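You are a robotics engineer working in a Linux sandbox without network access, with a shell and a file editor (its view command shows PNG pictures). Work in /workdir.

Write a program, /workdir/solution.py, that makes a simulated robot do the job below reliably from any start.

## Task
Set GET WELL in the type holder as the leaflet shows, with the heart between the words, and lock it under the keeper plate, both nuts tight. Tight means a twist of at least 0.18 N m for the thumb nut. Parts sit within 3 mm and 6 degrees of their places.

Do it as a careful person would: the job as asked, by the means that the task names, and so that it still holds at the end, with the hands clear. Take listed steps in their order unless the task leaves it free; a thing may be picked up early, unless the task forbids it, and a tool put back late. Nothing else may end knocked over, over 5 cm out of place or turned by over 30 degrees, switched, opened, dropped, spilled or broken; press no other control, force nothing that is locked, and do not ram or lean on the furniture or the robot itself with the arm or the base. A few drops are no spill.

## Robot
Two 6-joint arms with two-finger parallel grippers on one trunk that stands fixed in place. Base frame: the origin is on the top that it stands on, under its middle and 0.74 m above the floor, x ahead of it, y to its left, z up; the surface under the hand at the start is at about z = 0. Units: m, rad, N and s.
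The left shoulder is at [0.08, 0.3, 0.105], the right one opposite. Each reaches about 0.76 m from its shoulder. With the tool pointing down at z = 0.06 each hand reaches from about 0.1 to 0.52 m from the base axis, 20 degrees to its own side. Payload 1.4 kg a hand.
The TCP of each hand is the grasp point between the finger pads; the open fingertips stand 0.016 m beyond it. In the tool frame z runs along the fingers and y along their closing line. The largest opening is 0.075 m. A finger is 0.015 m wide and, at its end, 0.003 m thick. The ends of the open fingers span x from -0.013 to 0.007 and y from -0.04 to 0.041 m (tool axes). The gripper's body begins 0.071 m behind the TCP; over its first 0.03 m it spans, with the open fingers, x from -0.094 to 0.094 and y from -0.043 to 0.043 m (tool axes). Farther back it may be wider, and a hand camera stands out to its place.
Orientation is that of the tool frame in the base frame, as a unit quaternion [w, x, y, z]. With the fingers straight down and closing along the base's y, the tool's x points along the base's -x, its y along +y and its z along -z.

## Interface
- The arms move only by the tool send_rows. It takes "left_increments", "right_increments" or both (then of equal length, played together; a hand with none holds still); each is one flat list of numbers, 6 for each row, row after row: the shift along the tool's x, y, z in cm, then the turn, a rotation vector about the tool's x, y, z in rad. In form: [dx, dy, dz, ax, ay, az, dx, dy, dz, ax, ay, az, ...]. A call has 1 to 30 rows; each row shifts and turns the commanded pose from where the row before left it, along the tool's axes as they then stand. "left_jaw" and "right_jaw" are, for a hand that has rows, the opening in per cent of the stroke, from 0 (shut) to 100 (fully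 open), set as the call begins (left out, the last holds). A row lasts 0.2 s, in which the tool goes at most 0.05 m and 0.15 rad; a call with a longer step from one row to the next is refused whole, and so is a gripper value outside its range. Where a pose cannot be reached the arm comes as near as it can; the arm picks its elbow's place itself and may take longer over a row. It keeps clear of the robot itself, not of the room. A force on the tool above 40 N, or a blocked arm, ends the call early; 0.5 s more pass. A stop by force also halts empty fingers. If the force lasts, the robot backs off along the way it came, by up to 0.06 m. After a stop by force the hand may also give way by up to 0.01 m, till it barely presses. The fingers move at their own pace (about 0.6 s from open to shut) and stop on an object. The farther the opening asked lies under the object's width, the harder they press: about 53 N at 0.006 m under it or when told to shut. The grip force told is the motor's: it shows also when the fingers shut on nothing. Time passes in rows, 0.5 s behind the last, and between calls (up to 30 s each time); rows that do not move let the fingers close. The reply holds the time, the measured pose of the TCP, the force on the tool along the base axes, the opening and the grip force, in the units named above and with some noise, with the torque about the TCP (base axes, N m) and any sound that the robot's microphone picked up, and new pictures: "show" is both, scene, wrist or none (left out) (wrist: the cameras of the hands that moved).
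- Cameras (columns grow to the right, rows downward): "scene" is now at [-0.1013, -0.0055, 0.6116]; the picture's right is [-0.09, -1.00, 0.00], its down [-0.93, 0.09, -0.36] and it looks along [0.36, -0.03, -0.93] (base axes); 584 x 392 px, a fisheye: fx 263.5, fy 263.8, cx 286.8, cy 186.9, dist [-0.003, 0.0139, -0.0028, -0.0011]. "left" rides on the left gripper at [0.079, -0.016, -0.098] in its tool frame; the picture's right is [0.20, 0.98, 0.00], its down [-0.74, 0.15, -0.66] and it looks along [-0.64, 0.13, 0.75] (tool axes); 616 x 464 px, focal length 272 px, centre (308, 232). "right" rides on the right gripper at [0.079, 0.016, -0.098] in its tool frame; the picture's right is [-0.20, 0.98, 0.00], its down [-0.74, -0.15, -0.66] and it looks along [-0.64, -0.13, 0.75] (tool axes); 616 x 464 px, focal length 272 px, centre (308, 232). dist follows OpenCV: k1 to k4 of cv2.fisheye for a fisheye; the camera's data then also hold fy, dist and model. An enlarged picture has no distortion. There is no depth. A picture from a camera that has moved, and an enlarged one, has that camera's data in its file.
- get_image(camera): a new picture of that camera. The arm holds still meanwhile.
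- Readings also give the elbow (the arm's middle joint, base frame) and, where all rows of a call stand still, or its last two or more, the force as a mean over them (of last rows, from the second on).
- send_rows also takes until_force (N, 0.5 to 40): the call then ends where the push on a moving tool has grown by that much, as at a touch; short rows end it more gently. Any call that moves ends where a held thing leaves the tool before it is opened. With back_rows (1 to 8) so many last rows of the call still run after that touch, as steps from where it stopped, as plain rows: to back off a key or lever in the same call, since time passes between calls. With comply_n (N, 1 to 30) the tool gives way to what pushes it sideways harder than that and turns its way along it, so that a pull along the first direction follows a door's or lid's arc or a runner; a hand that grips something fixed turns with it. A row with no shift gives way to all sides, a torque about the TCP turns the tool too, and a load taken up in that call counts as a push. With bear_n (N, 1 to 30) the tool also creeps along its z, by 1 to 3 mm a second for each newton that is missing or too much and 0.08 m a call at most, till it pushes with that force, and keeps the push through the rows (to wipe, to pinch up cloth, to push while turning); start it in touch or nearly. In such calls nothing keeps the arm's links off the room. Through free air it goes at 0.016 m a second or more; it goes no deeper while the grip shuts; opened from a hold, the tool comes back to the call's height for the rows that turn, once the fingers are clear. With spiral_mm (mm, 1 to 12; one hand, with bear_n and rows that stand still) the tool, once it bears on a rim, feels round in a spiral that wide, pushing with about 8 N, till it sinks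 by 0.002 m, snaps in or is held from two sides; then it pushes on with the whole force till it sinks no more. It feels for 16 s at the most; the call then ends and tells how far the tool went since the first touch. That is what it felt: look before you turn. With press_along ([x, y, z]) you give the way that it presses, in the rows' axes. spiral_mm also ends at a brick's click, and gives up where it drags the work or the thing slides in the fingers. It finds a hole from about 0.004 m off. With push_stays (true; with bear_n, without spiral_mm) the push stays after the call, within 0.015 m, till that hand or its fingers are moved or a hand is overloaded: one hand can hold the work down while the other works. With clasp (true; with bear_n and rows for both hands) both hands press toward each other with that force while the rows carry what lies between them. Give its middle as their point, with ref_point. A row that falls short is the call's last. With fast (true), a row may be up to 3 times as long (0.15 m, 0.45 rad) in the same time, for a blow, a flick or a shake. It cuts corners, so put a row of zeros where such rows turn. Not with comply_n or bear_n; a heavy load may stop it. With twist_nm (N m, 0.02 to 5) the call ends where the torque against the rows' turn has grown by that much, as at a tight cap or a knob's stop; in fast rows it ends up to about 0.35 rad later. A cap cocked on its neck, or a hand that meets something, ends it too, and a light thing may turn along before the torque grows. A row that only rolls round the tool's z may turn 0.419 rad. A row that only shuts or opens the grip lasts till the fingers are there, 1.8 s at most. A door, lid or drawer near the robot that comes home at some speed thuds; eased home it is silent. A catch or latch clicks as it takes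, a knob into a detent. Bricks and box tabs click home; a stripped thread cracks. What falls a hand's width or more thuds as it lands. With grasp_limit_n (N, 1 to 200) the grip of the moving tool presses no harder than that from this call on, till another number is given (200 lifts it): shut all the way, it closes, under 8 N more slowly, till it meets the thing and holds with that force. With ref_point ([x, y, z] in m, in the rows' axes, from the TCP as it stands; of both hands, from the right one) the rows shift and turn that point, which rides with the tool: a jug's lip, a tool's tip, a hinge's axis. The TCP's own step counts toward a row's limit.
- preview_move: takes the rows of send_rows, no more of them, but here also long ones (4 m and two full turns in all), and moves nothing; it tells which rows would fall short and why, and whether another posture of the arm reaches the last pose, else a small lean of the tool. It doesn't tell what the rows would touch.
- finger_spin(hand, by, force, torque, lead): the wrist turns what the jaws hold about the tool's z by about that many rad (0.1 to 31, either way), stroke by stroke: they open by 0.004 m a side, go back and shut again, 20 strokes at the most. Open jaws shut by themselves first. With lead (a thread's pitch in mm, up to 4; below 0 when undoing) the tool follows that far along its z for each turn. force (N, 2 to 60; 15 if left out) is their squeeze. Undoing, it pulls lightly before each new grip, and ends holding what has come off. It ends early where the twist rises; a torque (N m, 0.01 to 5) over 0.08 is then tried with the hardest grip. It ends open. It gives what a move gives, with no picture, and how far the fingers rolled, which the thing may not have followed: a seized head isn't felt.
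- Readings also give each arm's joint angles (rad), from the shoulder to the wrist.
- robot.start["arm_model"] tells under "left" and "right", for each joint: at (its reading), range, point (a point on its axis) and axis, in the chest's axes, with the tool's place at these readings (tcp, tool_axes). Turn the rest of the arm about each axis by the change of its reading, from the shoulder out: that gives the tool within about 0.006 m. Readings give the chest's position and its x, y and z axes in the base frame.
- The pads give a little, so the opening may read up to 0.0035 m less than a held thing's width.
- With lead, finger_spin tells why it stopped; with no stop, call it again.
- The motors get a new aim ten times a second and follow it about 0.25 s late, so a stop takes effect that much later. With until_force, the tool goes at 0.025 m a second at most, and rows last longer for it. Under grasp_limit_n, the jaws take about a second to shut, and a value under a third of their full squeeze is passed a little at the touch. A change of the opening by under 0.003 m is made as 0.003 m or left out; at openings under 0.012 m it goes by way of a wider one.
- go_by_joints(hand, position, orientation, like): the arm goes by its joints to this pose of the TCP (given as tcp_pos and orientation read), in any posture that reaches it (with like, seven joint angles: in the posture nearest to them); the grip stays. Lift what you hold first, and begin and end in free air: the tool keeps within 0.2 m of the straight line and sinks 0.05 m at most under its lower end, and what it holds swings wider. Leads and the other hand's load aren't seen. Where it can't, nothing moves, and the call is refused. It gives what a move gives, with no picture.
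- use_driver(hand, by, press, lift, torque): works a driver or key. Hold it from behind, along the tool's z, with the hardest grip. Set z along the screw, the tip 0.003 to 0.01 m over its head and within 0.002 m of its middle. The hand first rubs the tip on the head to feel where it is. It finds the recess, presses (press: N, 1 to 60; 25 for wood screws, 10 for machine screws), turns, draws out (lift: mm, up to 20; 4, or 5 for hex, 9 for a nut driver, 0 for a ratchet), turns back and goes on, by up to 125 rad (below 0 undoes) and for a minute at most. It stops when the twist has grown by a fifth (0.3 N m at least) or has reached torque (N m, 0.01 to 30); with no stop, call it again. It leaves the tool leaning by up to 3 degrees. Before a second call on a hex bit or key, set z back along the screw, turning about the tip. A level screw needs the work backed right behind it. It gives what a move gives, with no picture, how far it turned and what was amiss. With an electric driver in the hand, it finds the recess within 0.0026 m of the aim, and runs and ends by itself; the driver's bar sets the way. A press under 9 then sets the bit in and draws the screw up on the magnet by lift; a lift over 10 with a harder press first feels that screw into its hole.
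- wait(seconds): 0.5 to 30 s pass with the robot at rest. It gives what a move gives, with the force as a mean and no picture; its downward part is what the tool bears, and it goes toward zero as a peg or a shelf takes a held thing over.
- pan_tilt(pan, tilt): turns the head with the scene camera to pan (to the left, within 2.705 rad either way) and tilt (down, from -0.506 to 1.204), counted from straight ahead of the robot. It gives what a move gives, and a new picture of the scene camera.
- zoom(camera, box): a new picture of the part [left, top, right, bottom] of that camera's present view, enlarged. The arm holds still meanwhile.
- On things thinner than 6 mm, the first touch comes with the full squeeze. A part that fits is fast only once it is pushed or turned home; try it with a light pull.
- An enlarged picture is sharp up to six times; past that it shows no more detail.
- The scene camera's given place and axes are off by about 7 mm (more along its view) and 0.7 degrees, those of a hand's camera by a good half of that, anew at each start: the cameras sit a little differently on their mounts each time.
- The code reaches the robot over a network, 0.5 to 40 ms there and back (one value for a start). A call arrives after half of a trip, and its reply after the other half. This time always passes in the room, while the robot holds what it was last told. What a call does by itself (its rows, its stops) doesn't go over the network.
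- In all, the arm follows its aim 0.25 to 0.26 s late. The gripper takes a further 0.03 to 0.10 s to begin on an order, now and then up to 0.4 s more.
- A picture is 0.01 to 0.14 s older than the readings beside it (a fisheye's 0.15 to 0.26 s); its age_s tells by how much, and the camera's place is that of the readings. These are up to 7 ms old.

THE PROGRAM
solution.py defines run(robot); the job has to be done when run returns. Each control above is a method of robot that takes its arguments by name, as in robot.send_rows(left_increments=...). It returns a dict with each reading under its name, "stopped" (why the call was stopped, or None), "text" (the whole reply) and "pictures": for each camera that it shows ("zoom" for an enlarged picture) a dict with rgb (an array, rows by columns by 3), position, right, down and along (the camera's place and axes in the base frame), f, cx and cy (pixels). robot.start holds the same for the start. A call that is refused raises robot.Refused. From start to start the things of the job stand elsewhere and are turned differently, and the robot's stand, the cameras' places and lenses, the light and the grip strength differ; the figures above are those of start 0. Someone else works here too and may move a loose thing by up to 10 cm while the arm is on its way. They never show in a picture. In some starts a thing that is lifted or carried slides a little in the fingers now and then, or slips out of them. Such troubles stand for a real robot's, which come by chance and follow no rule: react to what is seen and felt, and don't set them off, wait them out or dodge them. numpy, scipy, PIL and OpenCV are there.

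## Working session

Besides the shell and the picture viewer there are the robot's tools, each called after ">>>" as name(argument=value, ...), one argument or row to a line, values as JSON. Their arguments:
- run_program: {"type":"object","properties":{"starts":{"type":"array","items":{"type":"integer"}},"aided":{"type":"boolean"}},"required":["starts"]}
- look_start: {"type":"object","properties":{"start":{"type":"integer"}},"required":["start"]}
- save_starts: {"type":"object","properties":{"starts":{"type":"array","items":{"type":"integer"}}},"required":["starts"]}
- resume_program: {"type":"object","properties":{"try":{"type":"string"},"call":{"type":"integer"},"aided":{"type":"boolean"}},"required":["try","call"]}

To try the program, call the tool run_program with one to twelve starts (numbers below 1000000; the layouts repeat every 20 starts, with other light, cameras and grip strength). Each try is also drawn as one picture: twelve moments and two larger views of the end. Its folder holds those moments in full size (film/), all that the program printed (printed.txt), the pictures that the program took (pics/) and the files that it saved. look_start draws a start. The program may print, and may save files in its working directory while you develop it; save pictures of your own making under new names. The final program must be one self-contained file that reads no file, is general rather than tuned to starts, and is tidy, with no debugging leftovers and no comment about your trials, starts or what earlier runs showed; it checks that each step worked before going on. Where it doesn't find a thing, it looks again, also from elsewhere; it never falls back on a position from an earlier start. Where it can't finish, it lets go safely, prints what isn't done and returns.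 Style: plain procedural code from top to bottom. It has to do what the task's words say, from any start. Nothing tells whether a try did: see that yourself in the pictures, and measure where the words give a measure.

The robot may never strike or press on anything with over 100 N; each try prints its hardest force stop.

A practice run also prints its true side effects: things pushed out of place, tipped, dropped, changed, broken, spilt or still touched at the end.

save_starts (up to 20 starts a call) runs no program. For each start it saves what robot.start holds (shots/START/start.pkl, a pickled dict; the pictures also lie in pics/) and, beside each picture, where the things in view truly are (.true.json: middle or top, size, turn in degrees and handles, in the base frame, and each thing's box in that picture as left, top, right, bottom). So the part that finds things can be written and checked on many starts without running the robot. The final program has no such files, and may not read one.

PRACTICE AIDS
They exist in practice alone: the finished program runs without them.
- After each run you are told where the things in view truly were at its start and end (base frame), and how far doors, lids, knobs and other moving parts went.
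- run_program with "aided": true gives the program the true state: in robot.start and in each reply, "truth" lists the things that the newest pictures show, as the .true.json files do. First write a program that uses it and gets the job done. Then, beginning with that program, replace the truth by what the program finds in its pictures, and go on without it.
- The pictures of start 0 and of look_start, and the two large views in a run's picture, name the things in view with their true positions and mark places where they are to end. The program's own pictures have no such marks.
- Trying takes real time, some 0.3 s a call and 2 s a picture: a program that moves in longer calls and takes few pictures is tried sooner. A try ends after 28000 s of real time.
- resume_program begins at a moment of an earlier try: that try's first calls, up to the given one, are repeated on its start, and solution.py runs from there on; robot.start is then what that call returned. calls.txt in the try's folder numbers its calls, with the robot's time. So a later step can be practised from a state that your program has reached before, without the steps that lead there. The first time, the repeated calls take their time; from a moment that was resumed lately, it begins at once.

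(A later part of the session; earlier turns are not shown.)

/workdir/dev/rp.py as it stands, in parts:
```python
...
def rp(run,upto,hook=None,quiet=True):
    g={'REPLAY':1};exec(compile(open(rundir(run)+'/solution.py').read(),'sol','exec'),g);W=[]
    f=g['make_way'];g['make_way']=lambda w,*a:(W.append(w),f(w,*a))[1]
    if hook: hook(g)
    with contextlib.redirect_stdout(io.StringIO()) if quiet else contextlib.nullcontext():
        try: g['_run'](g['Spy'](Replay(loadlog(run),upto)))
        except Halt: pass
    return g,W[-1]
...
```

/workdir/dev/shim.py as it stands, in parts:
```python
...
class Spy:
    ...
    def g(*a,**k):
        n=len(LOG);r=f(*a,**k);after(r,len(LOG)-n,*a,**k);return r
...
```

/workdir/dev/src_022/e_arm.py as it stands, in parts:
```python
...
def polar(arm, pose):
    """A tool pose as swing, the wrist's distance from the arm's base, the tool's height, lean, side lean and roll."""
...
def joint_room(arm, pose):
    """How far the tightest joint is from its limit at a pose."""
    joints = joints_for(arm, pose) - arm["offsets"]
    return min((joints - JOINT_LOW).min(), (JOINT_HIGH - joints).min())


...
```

```bash
cd /workdir/dev; python - <<'E'
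from rp import *
def hook(g):
    f=g['clear_of_itself']
    def h(arm,target,further=()):
        r=f(arm,target,further);n=len(g['LOG'])-1
        if n in (293,296,297):
            way=g['route'](arm,g['tool_now'](arm),target);poses=way[::-len(way)//20][::-1]+list(further)
            print(n,arm['errors']*1e3,g['LOG'][-1][2]['text'][:120],file=sys.stderr)
            for k,p in list(enumerate(poses,1))[-7:]: print('  ',k,p[:3,3].round(),(polar(arm,p)*[1,1,1,57.3,57.3,57.3]).round(1),'room %.2f'%joint_room(arm,p),file=sys.stderr)
        return r
    g['clear_of_itself']=h
rp('022_start57',299,hook)
E
```

```text
293 [  0.    -1.19   5.03   1.6   20.6  -10.18] right hand would fall short: row 13 (row 13: the arm would meet the robot's body; short by 0.017 m and 0.0 rad; another 
   8 [ 247. -354.  151.] [ -0.3 248.5 150.7   3.6  -1.    1.1] room 0.00
   9 [ 254. -331.  151.] [ -0.1 249.7 150.7   3.3  -1.    1.2] room 0.01
   10 [ 200. -323.   95.] [ -0.1 249.7  95.   24.   -1.    1.2] room 0.01
   11 [ 175. -320.   67.] [ -0.1 249.7  67.2  36.   -1.    1.2] room 0.04
   12 [ 165. -318.   67.] [ -0.1 239.7  67.2  36.   -0.9   1.1] room 0.05
   13 [ 139. -315.   31.] [ -0.1 213.3  30.8  36.   -1.1   1.3] room 0.23
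   14 [ 149. -317.   31.] [ -0.1 223.3  30.8  36.   -1.1   1.4] room 0.22
296 [  0.    -1.19   5.03   1.6   20.6  -10.18] right hand would fall short: row 22, 23 (row 22: the arm would meet the robot's body; short by 0.025 m and 0.0 rad; no c
   17 [ 215. -325.  123.] [ -0.1 236.6 123.   12.8  -0.9   1.4] room 0.00
   18 [ 185. -321.   95.] [ -0.1 236.6  95.3  24.8  -0.9   1.4] room 0.01
   19 [ 174. -320.   68.] [ -0.1 236.6  67.6  30.   -0.9   1.4] room 0.09
   20 [ 174. -320.   68.] [ -0.1 236.6  67.6  30.   -0.9   1.4] room 0.09
   21 [ 164. -318.   68.] [ -0.1 226.6  67.6  30.   -0.9   1.3] room 0.09
   22 [ 142. -315.   29.] [ -0.1 204.1  28.7  30.   -1.    1.4] room 0.27
   23 [ 151. -317.   29.] [ -0.1 214.1  28.7  30.   -1.    1.6] room 0.27
297 [  0.    -1.19   5.03   1.6   20.6  -10.18] right hand would fall short: row 13, 14 (row 13: the arm would meet the robot's body; short by 0.023 m and 0.0 rad; no c
   8 [ 243. -353.  151.] [ -0.3 244.9 150.7   3.6  -1.    1.1] room 0.00
   9 [ 250. -330.  151.] [ -0.1 245.6 150.7   3.3  -1.    1.2] room 0.00
   10 [ 196. -323.   97.] [ -0.1 245.6  97.   24.   -1.    1.2] room 0.00
   11 [ 171. -319.   70.] [ -0.1 245.6  70.1  36.   -1.    1.2] room 0.03
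   12 [ 161. -317.   70.] [ -0.1 235.7  70.1  36.   -1.    1.1] room 0.04
   13 [ 135. -315.   34.] [ -0.1 209.2  33.7  36.   -1.1   1.3] room 0.22
   14 [ 145. -317.   34.] [ -0.1 219.2  33.7  36.   -1.2   1.4] room 0.21
```

```bash
cd /workdir && wc -l src/* && cat src/g_plan.py
```

```text
    94 src/a_geometry.py
   148 src/b_things.py
   265 src/c_vision.py
   226 src/d_find.py
   328 src/e_arm.py
   197 src/f_survey.py
   218 src/g_plan.py
   568 src/h_task.py
  2044 total
# ---------------------------------------------------------------- choosing grips and places

MOST_LEAN, HOVER, SWEEP = 38 * DEGREE, 45.0, 1.75
PLAY, CRAMPED_PLAY = 7.0, 3.5
ALIKE = {"block": [np.eye(4)], "plate": [np.eye(4), turn(Z * np.pi)],
         "nut": [turn(Z * angle) for angle in np.arange(0, 360, 30) * DEGREE]}
LEANS = np.arange(-180, 180) * DEGREE
LEANING = np.array([DOWNWARD @ turn(Y * lean) for lean in LEANS])
BODY_POINTS = np.array(list(itertools.product(np.linspace(-94, 94, 11), np.linspace(-60, 60, 7), (-71, -101))))


def on_floor(kind, pose):
    """The pose shifted so that the thing touches the level zero, with its middle over the origin."""
    return shift(-np.r_[apply(pose, MIDDLES[kind])[:2], apply(pose, CORNERS[kind])[:, 2].min()]) @ pose


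def laying(kind, held):
    """How to lay a held thing down as upright as may be: the cost, its pose when let go and the pose it tips into."""
    poses, each = LEANING @ held, np.arange(len(LEANS))
    heights = -(poses[:, 2, :3] @ (CORNERS[kind] - MIDDLES[kind]).T).min(1)
    ends = (each + np.argmin([np.roll(heights, 1), heights, np.roll(heights, -1)], 0) - 1) % len(each)
    for _ in range(8):
        ends = ends[ends]
    falls, tilts = np.abs(wrap(LEANS[ends] - LEANS)), np.arccos(np.clip(poses[ends, 2, 2], -1, 1))
    costs = 5 * tilts + 1.5 * falls + 8 * np.maximum(falls - 0.3, 0) + 0.5 * np.abs(LEANS)
    best = np.where(np.abs(LEANS) <= MOST_LEAN, costs, np.inf).argmin()
    return costs[best], on_floor(kind, poses[best]), on_floor(kind, poses[ends[best]])


def make_grip(kind, width, tip, spin, lean, cost=0.0, depth=0.0):
    """A way to hold a thing: the tool comes from above, spun by a rotation vector and leaning about its closing line."""
    tool = shift(tip) @ turn(spin * DEGREE) @ turn(X * np.pi) @ turn(Y * lean * DEGREE) @ shift(Z * (depth - FINGERTIP))
    return {"tool": tool, "width": width, "cost": cost, "relay": 6 + laying(kind, inverse(tool))[0]}


# With the first grips a thing can be set in its place; the others serve to lay it ready for those.
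SETTING_GRIPS = {
    "block": [make_grip("block", 18, (2.5 * np.cos(spin * DEGREE), 0, 15.3), Z * spin, lean, abs(lean) / 10 + spin / 180)
              for spin, lean in ((0, 0), (0, -12), (180, 0), (180, -12), (180, 12))],
    "plate": [make_grip("plate", 40, (ahead, 0, low), Z * 0, lean, abs(lean) / 10 + abs(ahead - 38) / 10 + low + 2.5)
              for ahead in (38, 0) for low in (-2.5, 1.0) for lean in (0, -15, 15)],
    "nut": [make_grip("nut", 28, (0, 0, 8.5), Z * 0, 0)]}
FETCHING_GRIPS = {
    "block": [make_grip("block", 18, (0, 0, 15 + abs(lean) / 12), Z * spin, lean) for spin in (0, 180) for lean in range(-36, 37, 6)]
    + [make_grip("block", 26, (0, 0, 8.5), Z * spin, lean, 0.3, 2) for spin in (0, 180) for lean in range(48, 313, 6)]
    + [make_grip("block", 16, (0, 0, 12), Z * spin, lean, 0.1, 3) for spin in (90, -90) for lean in range(0, 360, 6)]
    + [make_grip("block", 25, (0, 0, 12.8), X * spin, lean, 1.5, 2) for spin in (90, -90) for lean in range(0, 360, 15)],
    "plate": [make_grip("plate", 40, (ahead, 0, low), Z * 0, lean, abs(ahead) / 30 + low / 2 + 1.25)
              for ahead in range(-60, 61, 30) for low in (-2.5, 1.0, 2.5) for lean in range(-30, 31, 15)],
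    "nut": [make_grip("nut", 28, (0, 0, 13.5), Z * 0, lean, (4.5 - depth) / 2, depth)
            for depth in (4.5, 0.5) for lean in range(0, 360, 9)]}


def hand_outline(gap):
    """Points on the fingers, the gripper's body and the camera, in the tool's frame."""
    levels = ((16, -6, 3), (10, -12, 3.5), (4, -17, 5), (-8, -26, 7), (-25, -37, 14), (-50, -50, 28))
    fingers = [(x, side * (gap / 2 + y), z) for z, back, thick in levels for x in np.linspace(back, 6, 5)
               for y in (0, thick) for side in (-1, 1)]
    return np.vstack([fingers, HAND_BODY, box(15, 35, -115, -75) + X * 80])


def clearance(points, things):
    """The least distance of the points from the things."""
    least = np.inf
    for thing in things:
        local = apply(inverse(thing["pose"]), points)
        for corners in SHAPES[thing["kind"]]["solids"]:
            least = min(least, length(local - np.clip(local, corners.min(0), corners.max(0))).min())
    return least


def hover_over(tool):
    return tool @ shift(-Z * HOVER)


def lean_of(tool):
    return np.pi - tilt_of(tool)


def is_doubtful(thing):
    return not thing["seen_by"] and thing["merit"] < 1.6


def obstacles(world, thing):
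    return [other for other in besides(world["things"], thing) if other["kind"] in ("holder", "plate") or not is_doubtful(other)]


def effort(arm, tool, gap, things, least_free=1.5):
    """How awkward it is to bring the hand to a pose between the things; infinite where it can't be done."""
    room = min(joint_room(arm, tool), joint_room(arm, hover_over(tool)))
    if lean_of(tool) > MOST_LEAN + 0.1 or room < 0.02:
        return np.inf
    points, body = apply(tool, hand_outline(gap)), apply(tool, BODY_POINTS)
    from_base, from_pole = length((points - arm["base"])[:, :2]).min(), length(points[:, :2]).min()
    forearm_from_pole = length(np.linspace(arm["base"], apply(tool, -TOOL_OFFSET), 16)[:, :2]).min()
    near = [thing for thing in things if length(middle_of(thing) - tool[:3, 3]) < (290 if thing["kind"] in ("holder", "plate") else 180)]
    free = min(clearance(np.vstack([points, points - 15 * tool[:3, 2]]), near), body[:, 2].min() - MAT_TOP - 4,
               clearance(body, near) - 9 if body[:, 2].min() < 75 else np.inf)
    if free < least_free or from_base < 55 or from_pole < 45 or forearm_from_pole < 28 or polar(arm, tool)[1] < 110:
        return np.inf
    failures = sum(farthest(tool, other, HAND_BODY) < 22 for other in arm["failed"])
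    shortfalls = [lean_of(tool) - 0.45, 0.3 - room, 1.3 - joints_for(arm, tool)[2], 8 - free,
                  110 - min(from_base, from_pole), 70 - forearm_from_pole]
    return 4 * lean_of(tool) ** 2 + 2.5 * failures + np.maximum(shortfalls, 0) @ [12, 8, 25, 0.4, 0.03, 0.15]


def picking_effort(world, arm, thing, pose, grip, play=PLAY):
    """The effort to take a thing at a pose with a grip and so much play on either side, with the fingertips off the floor."""
    tool = pose @ grip["tool"]
    if lean_of(tool) > MOST_LEAN + 0.1:
        return np.inf
    floor = apply(pose, CORNERS[thing["kind"]])[:, 2].min()
    tips = apply(tool, box(6, grip["width"] / 2 + play, FINGERTIP, FINGERTIP))
    if tips[:, 2].min() < min(floor, MAT_TOP) - 1:
        return np.inf
    return grip["cost"] + effort(arm, tool, grip["width"] + 2 * play, obstacles(world, thing), 1.5 if play == PLAY else 0.3)


def rolled_to(world, arm, seat, on_nut, roll):
    """A nut's seat, turned about the stud till the wrist that holds the nut so stands at a roll."""
    for _ in range(6):
        seat = seat @ turn(Z * wrap(roll - polar(arm, world["holder"]["pose"] @ seat @ on_nut)[5]))
    return seat


def stroke(world, arm, seat, on_nut, rolls):
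    """The tool's poses that turn a nut on its stud through the wrist's rolls."""
    return [world["holder"]["pose"] @ rolled_to(world, arm, seat, on_nut, roll) @ on_nut for roll in rolls]


def best_seating(world, arm, kind, seat, on_thing):
    """The least effort to seat a thing that the tool holds so, and the seat turned to suit."""
    seats = [seat @ alike for alike in ALIKE[kind]]
    if kind == "nut":
        seats = [rolled_to(world, arm, seat, on_thing, 1.3)]
        if min(joint_room(arm, tool) for tool in stroke(world, arm, seat, on_thing, np.linspace(-SWEEP, SWEEP, 7))) < 0.08:
            return np.inf, seat
    return min(((effort(arm, world["holder"]["pose"] @ way @ on_thing, 30, []), way) for way in seats), key=lambda way: way[0])


def cheapest_first(ways):
    return sorted((way for way in ways if way[0] < np.inf), key=lambda way: way[0])


def setting_grips(world, kind, seat):
    """The arms and grips with which a thing can be seated, each with its cost."""
    ways = cheapest_first((best_seating(world, arm, kind, seat, grip["tool"])[0] + 12 * (name == "left" and kind != "nut"), arm, grip)
                          for name, arm in world["arms"].items() for grip in SETTING_GRIPS[kind])
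    if not ways:
        raise RuntimeError(f"no hand reaches the place for the {kind}")
    return ways


def all_grips(world, kind, seat):
    """The arms and grips to take a thing with, each with its cost; without a seat only those to lay it down again."""
    setting = [] if seat is None else setting_grips(world, kind, seat)
    ahead = setting[0][0] if setting else 0
    return cheapest_first(setting + [(ahead + grip["relay"] + 3 * (name == "left"), arm, grip)
                                     for name, arm in world["arms"].items() for grip in FETCHING_GRIPS[kind]])


def ways_to_take(world, thing, pose, grips, play, margin):
    """The ways to take a thing at a pose, each as cost, arm, grip and the thing's pose, up to a margin above the cheapest."""
    ways, least = [], np.inf
    for (cost, arm, grip), alike in itertools.product(grips, ALIKE[thing["kind"]]):
        if cost > least + margin:
            break
        ways.append((cost + picking_effort(world, arm, thing, pose @ alike, grip, play), arm, grip, pose @ alike))
        least = min(least, ways[-1][0])
    return cheapest_first(ways)


def can_get_to(arm, tool):
    """Whether the arm gets to a pose by way of the hover over it, with a margin toward its own base."""
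    inward = shift(10 * unit((arm["base"] - tool[:3, 3]) * [1, 1, 0]))
    return clear_of_itself(arm, hover_over(tool), [inward @ hover_over(tool), inward @ tool, tool])


def choose_grip(world, thing, seat):
    """The arm, the grip and its play to pick a thing up with, or None; turns a symmetrical thing's pose to suit."""
    centred = all_grips(world, thing["kind"], seat)
    off_centre = [(cost, arm, {**grip, "tool": grip["tool"] @ shift(X * aside)}) for cost, arm, grip in centred for aside in (-5, 5)]
    for grips, play in ((centred, PLAY), (centred, CRAMPED_PLAY), (off_centre, CRAMPED_PLAY)):
        ways = []
        for cost, arm, grip, pose in ways_to_take(world, thing, thing["pose"], grips, play, 10):
            away = np.abs(polar(arm, pose @ grip["tool"]) - polar(arm, tool_now(arm)))[3:].sum()
            ways.append((cost + 0.3 * away + arm["parked"], arm, grip, pose))
        for _, arm, grip, pose in cheapest_first(ways)[:25]:
            make_way(world, arm)
            if can_get_to(arm, pose @ grip["tool"]):
                thing["pose"] = pose
                return arm, grip, play
    return None


def choose_spot(world, arm, seat):
    """A pose on a free part of the mat in which to let go of the arm's load, from where it is best taken on to its seat."""
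    load = arm["load"]
    kind, others, (_, laid, resting) = load["kind"], besides(world["things"], load), laying(load["kind"], load["held"])
    grips, here = all_grips(world, kind, seat), load["pose"][:3, 3]
    spots = sorted(world["spots"], key=lambda spot: 0.15 * length(spot - here)
                   + max(abs(length(spot - hand["base"]) - 290) for hand in (arm, grips[0][1])))
    spots, ways = [spot for spot in spots if clearance(spot[None] + Z * 12, others) > 35], []
    for some in (spots[:60:4], spots[60:300:12]):
        for spot, angle in itertools.product(some, np.arange(0, 360, 30) * DEGREE):
            ground = standing(*spot, angle)
            cost = effort(arm, ground @ laid @ inverse(load["held"]), load["width"] + 2 * PLAY, others)
            if cost < np.inf and clearance(apply(ground @ laid, CORNERS[kind]), others) > 15:
                onward = ways_to_take(world, load, ground @ resting, grips, PLAY, -1)
                ways.append((cost + 0.004 * length(spot - here) + (onward[0][0] - grips[0][0] if onward else 50), ground @ laid))
        if ways and min(way[0] for way in ways) < (8 if tilt_of(resting) < 0.5 else 22):
            break
    for _, pose in cheapest_first(ways)[:12]:
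        if can_get_to(arm, pose @ inverse(load["held"])):
            return pose
    raise RuntimeError(f"there is no free spot to lay a {kind} down")
```

```bash
cd /workdir && cat src/h_task.py
```

```text
# ---------------------------------------------------------------- picking up and laying down

PINCH_FRAME = turn(X * np.pi / 2)
LEAST_SCORES = {"block": 0.45, "nut": 0.35, "plate": 0.45}
RIMS = {"block": POCKET_DEPTH, "plate": STUD_TOP - PLATE_SEAT, "nut": STUD_TOP - NUT_SEAT - NUT_TRAVEL}
LIGHT_GRIP, FULL_GRIP = 28, 200


def nearest_turn(pose, turns, other):
    """The pose after that one of some turns which leaves it most like another."""
    return min((pose @ way for way in turns), key=lambda turned: length(difference(turned, other)[3:]))


def find_again(world, arm, thing, view):
    """Finds a thing exactly, and what lies about it; says whether it is near where it was taken to be."""
    kind, middle, hand = thing["kind"], middle_of(thing), hand_solids(arm)
    glance_at_holder(world, arm, view)
    known = landmarks(world, thing)
    if kind == "plate":
        found = [fit_plate(view, thing["pose"], hand + solids_of(known))]
    else:
        close = look_closely(arm, middle, 32 if thing["seen_by"] == arm["name"] else 48)
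        unmoved = fit_thing(close, kind, thing["pose"], [3, 3, 2, 0.03, 0.03, 0.05], 2.5, hand + solids_of(known))
        found = one_each(things_in(close, hand, known, middle) + [{**unmoved, "merit": unmoved["merit"] - 0.05}])
    found = [other for other in found if other["kind"] == kind and is_clear(other) and length(middle_of(other) - middle) < 45]
    if not found:
        return False
    best = min(found, key=lambda other: length(middle_of(other) - middle) + 15 * (other["sign"] != thing["sign"]))
    best["pose"] = nearest_turn(best["pose"], ALIKE["plate" if kind == "block" and not best["sign"] else kind], thing["pose"])
    if not best["sign"] and length(difference(best["pose"], thing["pose"])[3:]) < 0.25:
        best.update(sign=thing["sign"], match=thing["match"])
    thing.update(best, seen_by=arm["name"])
    for other in besides(loose(world, kind), thing):
        if length(middle_of(other) - middle_of(thing)) < 14:
            forget(world, other)
    look_about(world, arm, view, middle_of(thing), 90)
    return True


def view_of(arm, thing):
    """A picture from the hand's camera that shows the whole of a thing, as large as may be."""
    return look(arm) if thing["kind"] == "plate" else look_closely(arm, middle_of(thing), 30)


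def fit_load(arm, view, others=()):
    """Finds how the load sits between the fingers, where it may have slid and turned; says whether it is seen."""
    load, frame = arm["load"], tool_now(arm) @ PINCH_FRAME
    view = {**view, "pose": inverse(frame) @ view["pose"]}
    others = [apply(inverse(frame), corners) for corners in [*hand_solids(arm), *others]]
    shape, pose = SHAPES[load["kind"]], inverse(PINCH_FRAME) @ load["held"]
    spread = [2, 2, 0.5, 0.015, 0.015 if load["kind"] != "nut" else 1e-3, 0.05]
    fit = fit_edges(view, shape, pose, spread, 1.5, others)
    if fit[1] < 0.8 * load["score"]:
        angles = np.arange(-6, 7) * (1.5 if load["kind"] == "plate" else 5) * DEGREE
        spread = [8, 8, 0.5, 0.015, 0.015, 0.3]
        fit = max(fit, search_edges(view, shape, pose, spread, lattice(1.0, 9, 9, 0), angles, others, 8), key=lambda f: f[1])
    load["seen_held"] = fit[1] > LEAST_SCORES[load["kind"]]
    if load["seen_held"]:
        load.update(held=PINCH_FRAME @ fit[0], pose=frame @ fit[0], score=fit[1])
    return load["seen_held"]


def holds(arm):
    return arm["load"] is not None and gap_now(arm) > 8


def carry(arm):
    """Checks that the load is still in the hand, and notes where it is."""
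    if not holds(arm):
        raise RuntimeError(f"the {arm['load']['kind']} has left the fingers")
    arm["load"]["pose"] = tool_now(arm) @ arm["load"]["held"]


def shut_on(arm, width, force):
    """Shuts the fingers on a thing of a width; opens them again if they find something else."""
    opening = gap_now(arm)
    if abs(set_gap(arm, 0, grasp_limit_n=force) - width + 1.5) > 4:
        set_gap(arm, opening)
        raise RuntimeError("the fingers have missed their hold")


def find_under_hand(world, arm, thing):
    """Finds a thing anew when the fingers are about it; gives how far it is from where it was taken to be."""
    kind, before, view = thing["kind"], thing["pose"], view_of(arm, thing)
    spread = [3, 3, 1.5, 0.015, 0.015, 1e-3 if kind == "nut" else 0.04]
    others = hand_solids(arm) + solids_of(landmarks(world, thing))
    fits = [fit_edges(view, SHAPES[kind], before, spread, 2.5, others)]
    if fits[0][1] < 0.7:
        fits.append(search_edges(view, SHAPES[kind], before, spread, lattice(2, 10, 10, 2), others=others))
    pose, score = max(fits, key=lambda fit: fit[1])
    if score < LEAST_SCORES[kind]:
        raise RuntimeError(f"the {kind} is no longer under the hand")
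    thing["pose"] = pose
    return length((pose - before)[:3, 3])


def pick_up(world, arm, thing, grip, play):
    """Takes hold of a thing from the hover above it, and lifts it. Till that has worked, the grip counts as failed."""
    arm["failed"].append(thing["pose"] @ grip["tool"])
    move_to(arm, hover_over(thing["pose"] @ grip["tool"]) @ shift(Z * 15), 2.0, gap=grip["width"] + 2 * play)
    for _ in range(3):
        move_to(arm, thing["pose"] @ grip["tool"] @ shift(-Z * 14), 1.5)
        if find_under_hand(world, arm, thing) < play / 2:
            break
    move_to(arm, thing["pose"] @ grip["tool"], 1.0)
    find_under_hand(world, arm, thing)
    if farthest(tool_now(arm), thing["pose"] @ grip["tool"], Z[None] * FINGERTIP) > 1.5:
        move_to(arm, thing["pose"] @ grip["tool"], 1.0)
    off = inverse(grip["tool"]) @ inverse(thing["pose"]) @ tool_now(arm)
    held = inverse(grip["tool"] @ shift(off[:3, 3] * [1, 0, 1]) @ turn(turn_of(off) * Y))
    shut_on(arm, grip["width"], FULL_GRIP)
    arm["failed"].pop()
    arm["load"] = thing
    thing.update(held=held, width=grip["width"], grip=grip, score=1.0, seen_held=False, taken=True, misses=0, looks=0, rounds=0)
    follow(arm, line(tool_now(arm), shift(Z * 35) @ tool_now(arm) @ shift(-Z * 5)))
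    carry(arm)
    fit_load(arm, view_of(arm, thing))


def let_go(arm):
    """Opens the fingers just clear of the load and draws the hand back."""
    load = arm["load"]
    carry(arm)
    set_gap(arm, load["width"] + 2 * PLAY - 4)
    arm["load"] = None
    follow(arm, line(tool_now(arm), hover_over(tool_now(arm))))


def is_bare(arm, spot):
    """Looks whether there is nothing but the mat about a spot, as far as the hand and its load let it be seen."""
    view = look(arm)
    covered = cv2.dilate(outline_mask(view, hand_solids(arm) + solids_of([arm["load"]])).astype(np.uint8), square(15))
    pixels = project(view, lattice(4, 24, 24, 0) + spot)
    return (sample((~mat_mask(view) & (covered == 0)).astype(np.float32), pixels[None]) * in_picture(view, pixels)).mean() < 0.08


def lay_down(world, arm, seat):
    """Lays the load on a free spot of the mat. Till that has worked, the spot counts as taken."""
    load = arm["load"]
    pose, spots = choose_spot(world, arm, seat), world["spots"]
    spot = np.r_[apply(pose, MIDDLES[load["kind"]])[:2], MAT_TOP]
    world["spots"] = [other for other in spots if length(other - spot) > 45]
    travel(arm, shift(Z * HOVER) @ pose @ inverse(load["held"]))
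    carry(arm)
    if not is_bare(arm, spot):
        raise RuntimeError("something lies on the spot that seemed free")
    _, laid, _ = laying(load["kind"], load["held"])
    fit_load(arm, view_of(arm, load))
    _, relaid, resting = laying(load["kind"], load["held"])
    tool = pose @ inverse(laid) @ relaid @ inverse(load["held"])
    if joint_room(arm, tool) < 0 or farthest(shift(Z * HOVER) @ tool, tool_now(arm), HAND_BODY) > 40:
        world["spots"] = spots
        raise RuntimeError(f"the {load['kind']} has turned in the fingers")
    move_to(arm, shift(Z * 5) @ tool, 2.0)
    press_to(arm, shift(-Z * 1.5) @ tool)
    let_go(arm)
    load.update(pose=pose @ inverse(laid) @ resting, seen_by=None, merit=2.0)
    world["spots"] = spots


# ---------------------------------------------------------------- seating a thing in the holder

def well_held(load):
    """Whether the load is seen to sit in the fingers nearly as one of the grips for seating has it."""
    if not load["seen_held"] or not any(load["grip"] is grip for grip in SETTING_GRIPS[load["kind"]]):
        return False
    off = inverse(load["grip"]["tool"]) @ inverse(load["held"]) @ shift(Z * FINGERTIP)
    slid, turned = off[:3, 3] - Z * FINGERTIP, abs(turn_of(off)[1])
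    most = {"block": (4.5, 3.5, 0.2), "plate": (12, 2.5, 0.2), "nut": (2.0, 3.0, 0.06)}[load["kind"]]
    return abs(slid[0]) < most[0] and abs(slid[2]) < most[1] and turned < most[2]


def telling_points(kind):
    """The points of a thing that have to meet their places."""
    return {"block": box(8, 13, 0, 0)[::2], "plate": np.outer(STUD_XS, X), "nut": drum(3, 0, 10, 4)}[kind]


def sight(world, arm, seat, reach):
    """Finds the holder and the load in one picture; gives the way of the load's telling points to their places."""
    load = arm["load"]
    carry(arm)
    view = look(arm)
    carry(arm)
    seen = fit_holder(world, arm, view, reach)
    if seen and load["kind"] != "plate":
        view = look_closely(arm, (apply(world["holder"]["pose"] @ seat, Z * RIMS[load["kind"]]) + middle_of(load)) / 2, 42)
        seen = fit_holder(world, arm, view, 1.0)
    if not seen:
        world["holder"]["seen_by"] = None
        raise RuntimeError("the type holder is not where it was")
    if not fit_load(arm, view, holder_solids(world)):
        raise RuntimeError(f"the {load['kind']} is not to be seen between the fingers")
    points = telling_points(load["kind"])
    return apply(world["holder"]["pose"] @ seat, points) - apply(load["pose"], points)


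def line_up(world, arm, seat):
    """Brings the load over its seat, clear of all that stands beside it."""
    load = arm["load"]
    for first in (True, False):
        tool = shift(Z * (RIMS[load["kind"]] + 25)) @ world["holder"]["pose"] @ seat @ inverse(load["held"])
        if farthest(tool_now(arm), tool, HAND_POINTS) > 40:
            travel(arm, tool)
        else:
            move_to(arm, tool, 2.0)
        if length(sight(world, arm, seat, 8 if first else 2.5)[:, :2]).max() < 4:
            break


def press_home(world, arm, seat):
    """Lowers the load to its rim, each time aiming off by what it missed before, till it goes in; then presses it down."""
    load, place, errors = arm["load"], world["holder"]["pose"] @ seat, arm["errors"]
    rim_height = RIMS[load["kind"]]
    for count in range(14):
        if not well_held(load):
            raise RuntimeError(f"the {load['kind']} has slid in the fingers")
        held, aim = load["held"], rim_height + (-5 if count else 3)
        come_down(arm, shift(Z * aim) @ place @ inverse(held), rim_height + 7 - aim)
        height = -sight(world, arm, seat, 2.5)[:, 2].min()
        miss = difference(shift(Z * aim) @ world["holder"]["pose"] @ seat, tool_now(arm) @ held)
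        arm["errors"] = errors
        if height < rim_height - 2.3:
            break
        place = nudged(place, miss * ([0.6, 0.6, 0, 0, 0, 0.6] if count else 0.9))
    else:
        raise RuntimeError(f"the {load['kind']} does not find its place")
    press_to(arm, shift(-Z * 3) @ place @ inverse(load["held"]))
    if height > 3.5 and -sight(world, arm, seat, 2.5)[:, 2].min() > 3.5:
        raise RuntimeError(f"the {load['kind']} does not go home")


def sits_right(world, arm, thing, seat):
    """Looks whether a thing that has been let go sits in its seat, and a block the right way round."""
    kind, view = thing["kind"], look(arm)
    fit_holder(world, arm, view, 2.5)
    if kind != "plate":
        view = look_closely(arm, apply(world["holder"]["pose"] @ seat, MIDDLES[kind]), 42)
        fit_holder(world, arm, view, 1.0)
    place = world["holder"]["pose"] @ seat
    spread = [0.4, 0.4, 3, 0.05, 0.05, 1e-3 if kind == "nut" else 0.02]
    pose, score = fit_edges(view, SHAPES[kind], place, spread, 1.5, hand_solids(arm) + holder_solids(world, thing))
    sign, match, turned = read_sign(view, pose) if kind == "block" else (None, 0.0, pose)
    thing["pose"] = turned if match > 0.85 else pose
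    misread = match > 0.85 and sign != thing["sign"]
    return score > LEAST_SCORES[kind] and not misread and farthest(thing["pose"], place, telling_points(kind)) < 3


def settle(world, arm, thing, seat):
    """Counts a thing as seated if it is seen to sit right; says whether it does."""
    if sits_right(world, arm, thing, seat):
        thing.update(seat=seat.copy(), pose=world["holder"]["pose"] @ seat)
    return thing["seat"] is not None


def set_in(world, arm, seat):
    """Seats the load in the holder and lets go of it; a nut gets its first turn on the thread."""
    load = arm["load"]
    load["misses"] += 1
    line_up(world, arm, seat)
    press_home(world, arm, seat)
    try:
        if load["kind"] == "nut":
            turn_nut(world, arm, seat, inverse(load["held"]))
    finally:
        let_go(arm)
    if not settle(world, arm, load, seat):
        raise RuntimeError(f"the {load['kind']} does not sit right")


def check_block(world, block):
    """Looks once more at a block of the finished row."""
    seat = block["seat"]
    _, arm, grip = setting_grips(world, "block", seat)[0]
    make_way(world, arm)
    travel(arm, hover_over(world["holder"]["pose"] @ seat @ grip["tool"]), gap=STROKE)
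    if not sits_right(world, arm, block, seat):
        block["seat"] = None


# ---------------------------------------------------------------- tightening a nut

ON_NUT = SETTING_GRIPS["nut"][0]["tool"]
SNUG_TWIST, FULL_TWIST = 0.16, 0.37  # N m as read, with the wrist's friction


def twist_now(arm):
    return arm["reading"][arm["name"] + "_ft_torque"][2]


def rolls_to(arm, end, step):
    start = polar(arm, tool_now(arm))[5]
    return np.linspace(start, end, int(abs(end - start) / step) + 2)[1:]


def turn_nut(world, arm, seat, on_nut):
    """Turns a nut clockwise as far as the wrist goes, bearing on it lightly; says whether it has become stiff."""
    try:
        follow(arm, stroke(world, arm, seat @ shift(-Z * 1.5), on_nut, rolls_to(arm, -SWEEP, 0.115)),
               learn=False, twist_nm=SNUG_TWIST)
    except RuntimeError as stop:
        if "torque" not in str(stop):
            raise
        return True
    return twist_now(arm) > SNUG_TWIST


def draw_tight(world, arm, seat):
    """Turns a snug nut on in small steps; says whether its twist has reached the full measure."""
    twists = [0.0]
    for tool in stroke(world, arm, seat, ON_NUT, rolls_to(arm, -SWEEP, 0.04)[:25]):
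        follow(arm, [tool], learn=False)
        twists.append(twist_now(arm))
        if np.mean(twists[-2:]) > FULL_TWIST:
            return True
    return False


def tighten(world, nut):
    """Runs a nut down its stud with a light grip that slips when it is snug, then draws it tight with a firm one."""
    seat, snug = nut["seat"], nut["rounds"] > 0
    _, arm, grip = setting_grips(world, "nut", seat)[0]
    wide = grip["width"] + 2 * PLAY
    make_way(world, arm)
    travel(arm, hover_over(*stroke(world, arm, seat, ON_NUT, [SWEEP])), gap=wide)
    for _ in range(24):
        if not sits_right(world, arm, nut, seat):
            nut["seat"], world["holder"]["seen_by"] = None if seat[2, 3] > NUT_SEAT + 3.5 else seat, None
            raise RuntimeError("the nut is not to be seen on its stud")
        seat[2, 3] = apply(inverse(world["holder"]["pose"]), nut["pose"][:3, 3])[2]
        snug = snug and seat[2, 3] < NUT_SEAT + 1.5
        start = stroke(world, arm, seat, ON_NUT, [SWEEP])[0]
        if tool_now(arm)[2, 3] > start[2, 3] + 20:
            move_to(arm, shift(Z * 14) @ start, 2.0)
        move_to(arm, start, 1.8)
        shut_on(arm, grip["width"], FULL_GRIP if snug else LIGHT_GRIP)
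        tight = snug and draw_tight(world, arm, seat)
        snug = snug or turn_nut(world, arm, seat, ON_NUT)
        set_gap(arm, wide)
        if tight:
            return back_off(arm)
        if not arm["in_step"]:
            get_in_step(arm)
        follow(arm, stroke(world, arm, seat @ shift(Z * 1.5), ON_NUT, rolls_to(arm, SWEEP, 0.115)), learn=False)
    raise LookupError("the nut does not get tight")


# ---------------------------------------------------------------- fetching the wanted thing

def is_wanted(world, thing, sign):
    """Whether a thing is to be picked up: for its sign, to stand it up and read that, or to clear the holder."""
    to_be_read = thing["sign"] is None and thing["taken"] and tilt_of(thing["pose"]) > 0.5
    return thing["sign"] == sign or to_be_read or is_on_holder(world, thing)


def candidates(world, kind, sign, seat):
    """The loose things that are, or may turn out to be, the wanted one; the likeliest first."""
    place, ranks = (world["holder"]["pose"] @ seat)[:3, 3], []
    for thing in loose(world, kind):
        unread = (thing["match"] < 0.85 and not thing["seen_by"]) or (thing["sign"] is None and tilt_of(thing["pose"]) < 0.5)
        if is_wanted(world, thing, sign) and thing["looks"] < 8:
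            ranks.append((length(middle_of(thing) - place) + 1000 * is_doubtful(thing) - 1000 * thing["taken"], thing))
        elif unread and thing["looks"] < 3:
            ranks.append((5000 + thing["match"], thing))
    return [thing for _, thing in cheapest_first(ranks)]


def search(world):
    """Searches the table, step by step and ever more widely. In the end any block whose sign doesn't show may be stood up."""
    yield survey(world)
    for point, sides in [(point, 1) for point in BEHIND_ARM] + [(middle_of(world["holder"]), 3)] + [(point, 1) for point in OVER_TABLE]:
        yield look_round(world, np.array(point, float), sides)
    for thing in loose(world, "block"):
        thing.update(taken=thing["taken"] or thing["sign"] is None, looks=0)
    yield


def study(world, thing):
    """Looks at a thing and its neighbours from well above; forgets it if it isn't there."""
    middle, seen = middle_of(thing), False
    arm = nearest_arm(world, middle)
    for other in loose(world, "block") + loose(world, "nut"):
        if other is not thing and length(middle_of(other) - middle) < 45 and thing["seen_by"]:
            other.update(seen_by=None, merit=0.0)
    for view in lookouts(world, arm, middle):
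        seen = find_again(world, arm, thing, view) or seen
        if seen and (thing["kind"] != "block" or thing["sign"]):
            break
    if not seen:
        forget(world, thing)


def fetch(world, kind, sign, seat):
    """Finds the wanted thing and picks it up, unless it is found to sit in its seat."""
    searches = search(world)
    for _ in range(30):
        while not candidates(world, kind, sign, seat):
            if next(searches, "over") == "over":
                raise LookupError(f"the {kind} is not to be found within reach")
        thing = candidates(world, kind, sign, seat)[0]
        thing["looks"] += 1
        known = is_wanted(world, thing, sign) and not is_doubtful(thing)
        way = choose_grip(world, thing, seat if thing["sign"] == sign else None) if known else None
        if way is None:
            study(world, thing)
            continue
        arm, grip, play = way
        hover, planned_for = hover_over(thing["pose"] @ grip["tool"]), thing["sign"]
        if farthest(tool_now(arm), hover, HAND_POINTS) < 25:
            move_to(arm, hover, 4.0, gap=STROKE)
        else:
            travel(arm, hover, gap=STROKE)
        view = look(arm)
        if not find_again(world, arm, thing, view):
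            look_about(world, arm, view)
            study(world, thing)
            continue
        place = nearest_turn(world["holder"]["pose"] @ seat, ALIKE[kind], thing["pose"])
        if thing["sign"] == sign and farthest(thing["pose"], place, telling_points(kind)) < 5:
            if settle(world, arm, thing, inverse(world["holder"]["pose"]) @ place):
                return
        as_planned = thing["sign"] == planned_for and farthest(hover_over(thing["pose"] @ grip["tool"]), hover, HAND_POINTS) < 15
        if as_planned and is_wanted(world, thing, sign) and picking_effort(world, arm, thing, thing["pose"], grip, play) < np.inf:
            return pick_up(world, arm, thing, grip, play)
    raise RuntimeError(f"no hand gets hold of the {kind}")


def bring(world, kind, sign, seat):
    """Takes a thing to its seat, or to a free spot from where it can be seated."""
    if not any(arm["load"] for arm in world["arms"].values()):
        fetch(world, kind, sign, seat)
    for arm in [arm for arm in world["arms"].values() if arm["load"]]:
        load = arm["load"]
        make_way(world, arm)
        cost, turned = best_seating(world, arm, kind, seat, inverse(load["held"]))
        if load["sign"] == sign and cost < np.inf and well_held(load) and load["misses"] < 3:
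            set_in(world, arm, turned)
        else:
            lay_down(world, arm, seat)


# ---------------------------------------------------------------- the job

def back_off(arm):
    """Draws the hand up into free air, and makes its commanded pose known again if it isn't."""
    if not arm["in_step"]:
        arm["command"] = read_pose(arm["reading"], arm["name"])
    tool = tool_now(arm)
    if tool[2, 3] < 80:
        follow(arm, line(tool, shift(Z * 25) @ tool @ shift(-Z * 20)), learn=False)
    if not arm["in_step"]:
        get_in_step(arm)


def free_hands(world):
    """After a mishap: notes a thing that has left the fingers, opens the empty hands a little and draws all back."""
    for arm in world["arms"].values():
        load = arm["load"]
        if load is not None and not holds(arm):
            world["fallen"], arm["load"] = {**load, "pose": tool_now(arm) @ load["held"]}, None
            forget(world, load)
        if not arm["parked"]:
            if arm["load"] is None:
                set_gap(arm, gap_now(arm) + 10)
            back_off(arm)


def look_for_fallen(world):
    """Looks about the place over which a thing has left the fingers, till one of its kind turns up there."""
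    fallen, before = world["fallen"], list(world["things"])
    point = np.r_[middle_of(fallen)[:2], 20]
    arm = nearest_arm(world, point)
    for view in lookouts(world, arm, point) if fallen["kind"] != "plate" else ():
        look_about(world, arm, view)
        new = [thing for thing in loose(world, fallen["kind"]) if thing["seen_by"] and not any(thing is old for old in before)]
        if new:
            min(new, key=lambda thing: length(middle_of(thing) - point))["taken"] = True
            break
    world["fallen"] = None


def get_ready(world):
    """Calibrates the arms and finds the holder, as far as that is still to be done."""
    for arm in world["arms"].values():
        if not arm["in_step"]:
            get_in_step(arm)
    for arm in world["arms"].values():
        if arm["grid"] is None:
            make_way(world, arm)
            calibrate(arm)
    if not world["holder"]["seen_by"]:
        survey(world)


def steps():
    """What the leaflet asks for, in its order: a name, the kind of thing, its sign, its seat and how often it is then gone over."""
    blocks = [(f"the {sign} in pocket {k + 1}", "block", sign, shift([x, 0, -POCKET_DEPTH]))
              for k, (sign, x) in enumerate(zip(ROW, POCKET_XS))]
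    left, right = [(f"the {side} nut", "nut", None, shift([x, 0, NUT_SEAT + NUT_TRAVEL]))
                   for side, x in zip(("left", "right"), STUD_XS)]
    plate = ("the keeper plate", "plate", None, shift(Z * PLATE_SEAT))
    return [(*block, rounds) for rounds in (0, 1) for block in blocks] + [(*plate, 0), (*left, 1), (*right, 1), (*left, 2)]


def sitting(world, kind, seat):
    """The thing that has been set in a seat, or None."""
    return next((thing for thing in seated(world) if thing["kind"] == kind and abs(thing["seat"][0, 3] - seat[0, 3]) < 1), None)


def steps_left(world):
    things = [(step, sitting(world, step[1], step[3])) for step in steps()]
    return [step for step, thing in things if thing is None or thing["rounds"] < step[4]]


def do_step(world, kind, sign, seat):
    """Brings a thing on toward its seat; one that sits there is gone over: a block is checked, a nut tightened."""
    thing = sitting(world, kind, seat)
    if thing is None:
        return bring(world, kind, sign, seat)
    if kind == "nut":
        tighten(world, thing)
    else:
        check_block(world, thing)
    thing["rounds"] += 1


def work(world):
    """Does the steps in their order, and tries again after a mishap."""
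    tries, trouble = {}, False
    while steps_left(world):
        name, kind, sign, seat, _ = steps_left(world)[0]
        tries[name] = tries.get(name, 0) + 1
        if tries[name] > 24:
            raise LookupError(f"{name} takes too many tries")
        try:
            if trouble:
                free_hands(world)
            trouble = False
            get_ready(world)
            if world["fallen"]:
                look_for_fallen(world)
            do_step(world, kind, sign, seat)
        except (RuntimeError, world["robot"].Refused) as mishap:
            trouble = True
            print(f"Trying {name} again, as {mishap}.")


def leave(world):
    """Lays down what a hand still holds, and parks both arms."""
    for _ in range(4):
        try:
            free_hands(world)
            for arm in [arm for arm in world["arms"].values() if arm["load"]]:
                lay_down(world, arm, None)
            return make_way(world)
        except (RuntimeError, world["robot"].Refused) as mishap:
            print(f"Trying to clear the hands again, as {mishap}.")


def run(robot):
    holder = make_thing("holder", np.eye(4))
    world = {"robot": robot, "arms": {name: make_arm(robot, name) for name in ("left", "right")},
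             "holder": holder, "things": [holder], "fallen": None}
    try:
        work(world)
        print("GET WELL is set, with the heart between the words, and both nuts are tight.")
    except LookupError as trouble:
        print(f"Not done: {', '.join(dict.fromkeys(step[0] for step in steps_left(world)))}; {trouble}.")
    leave(world)
```

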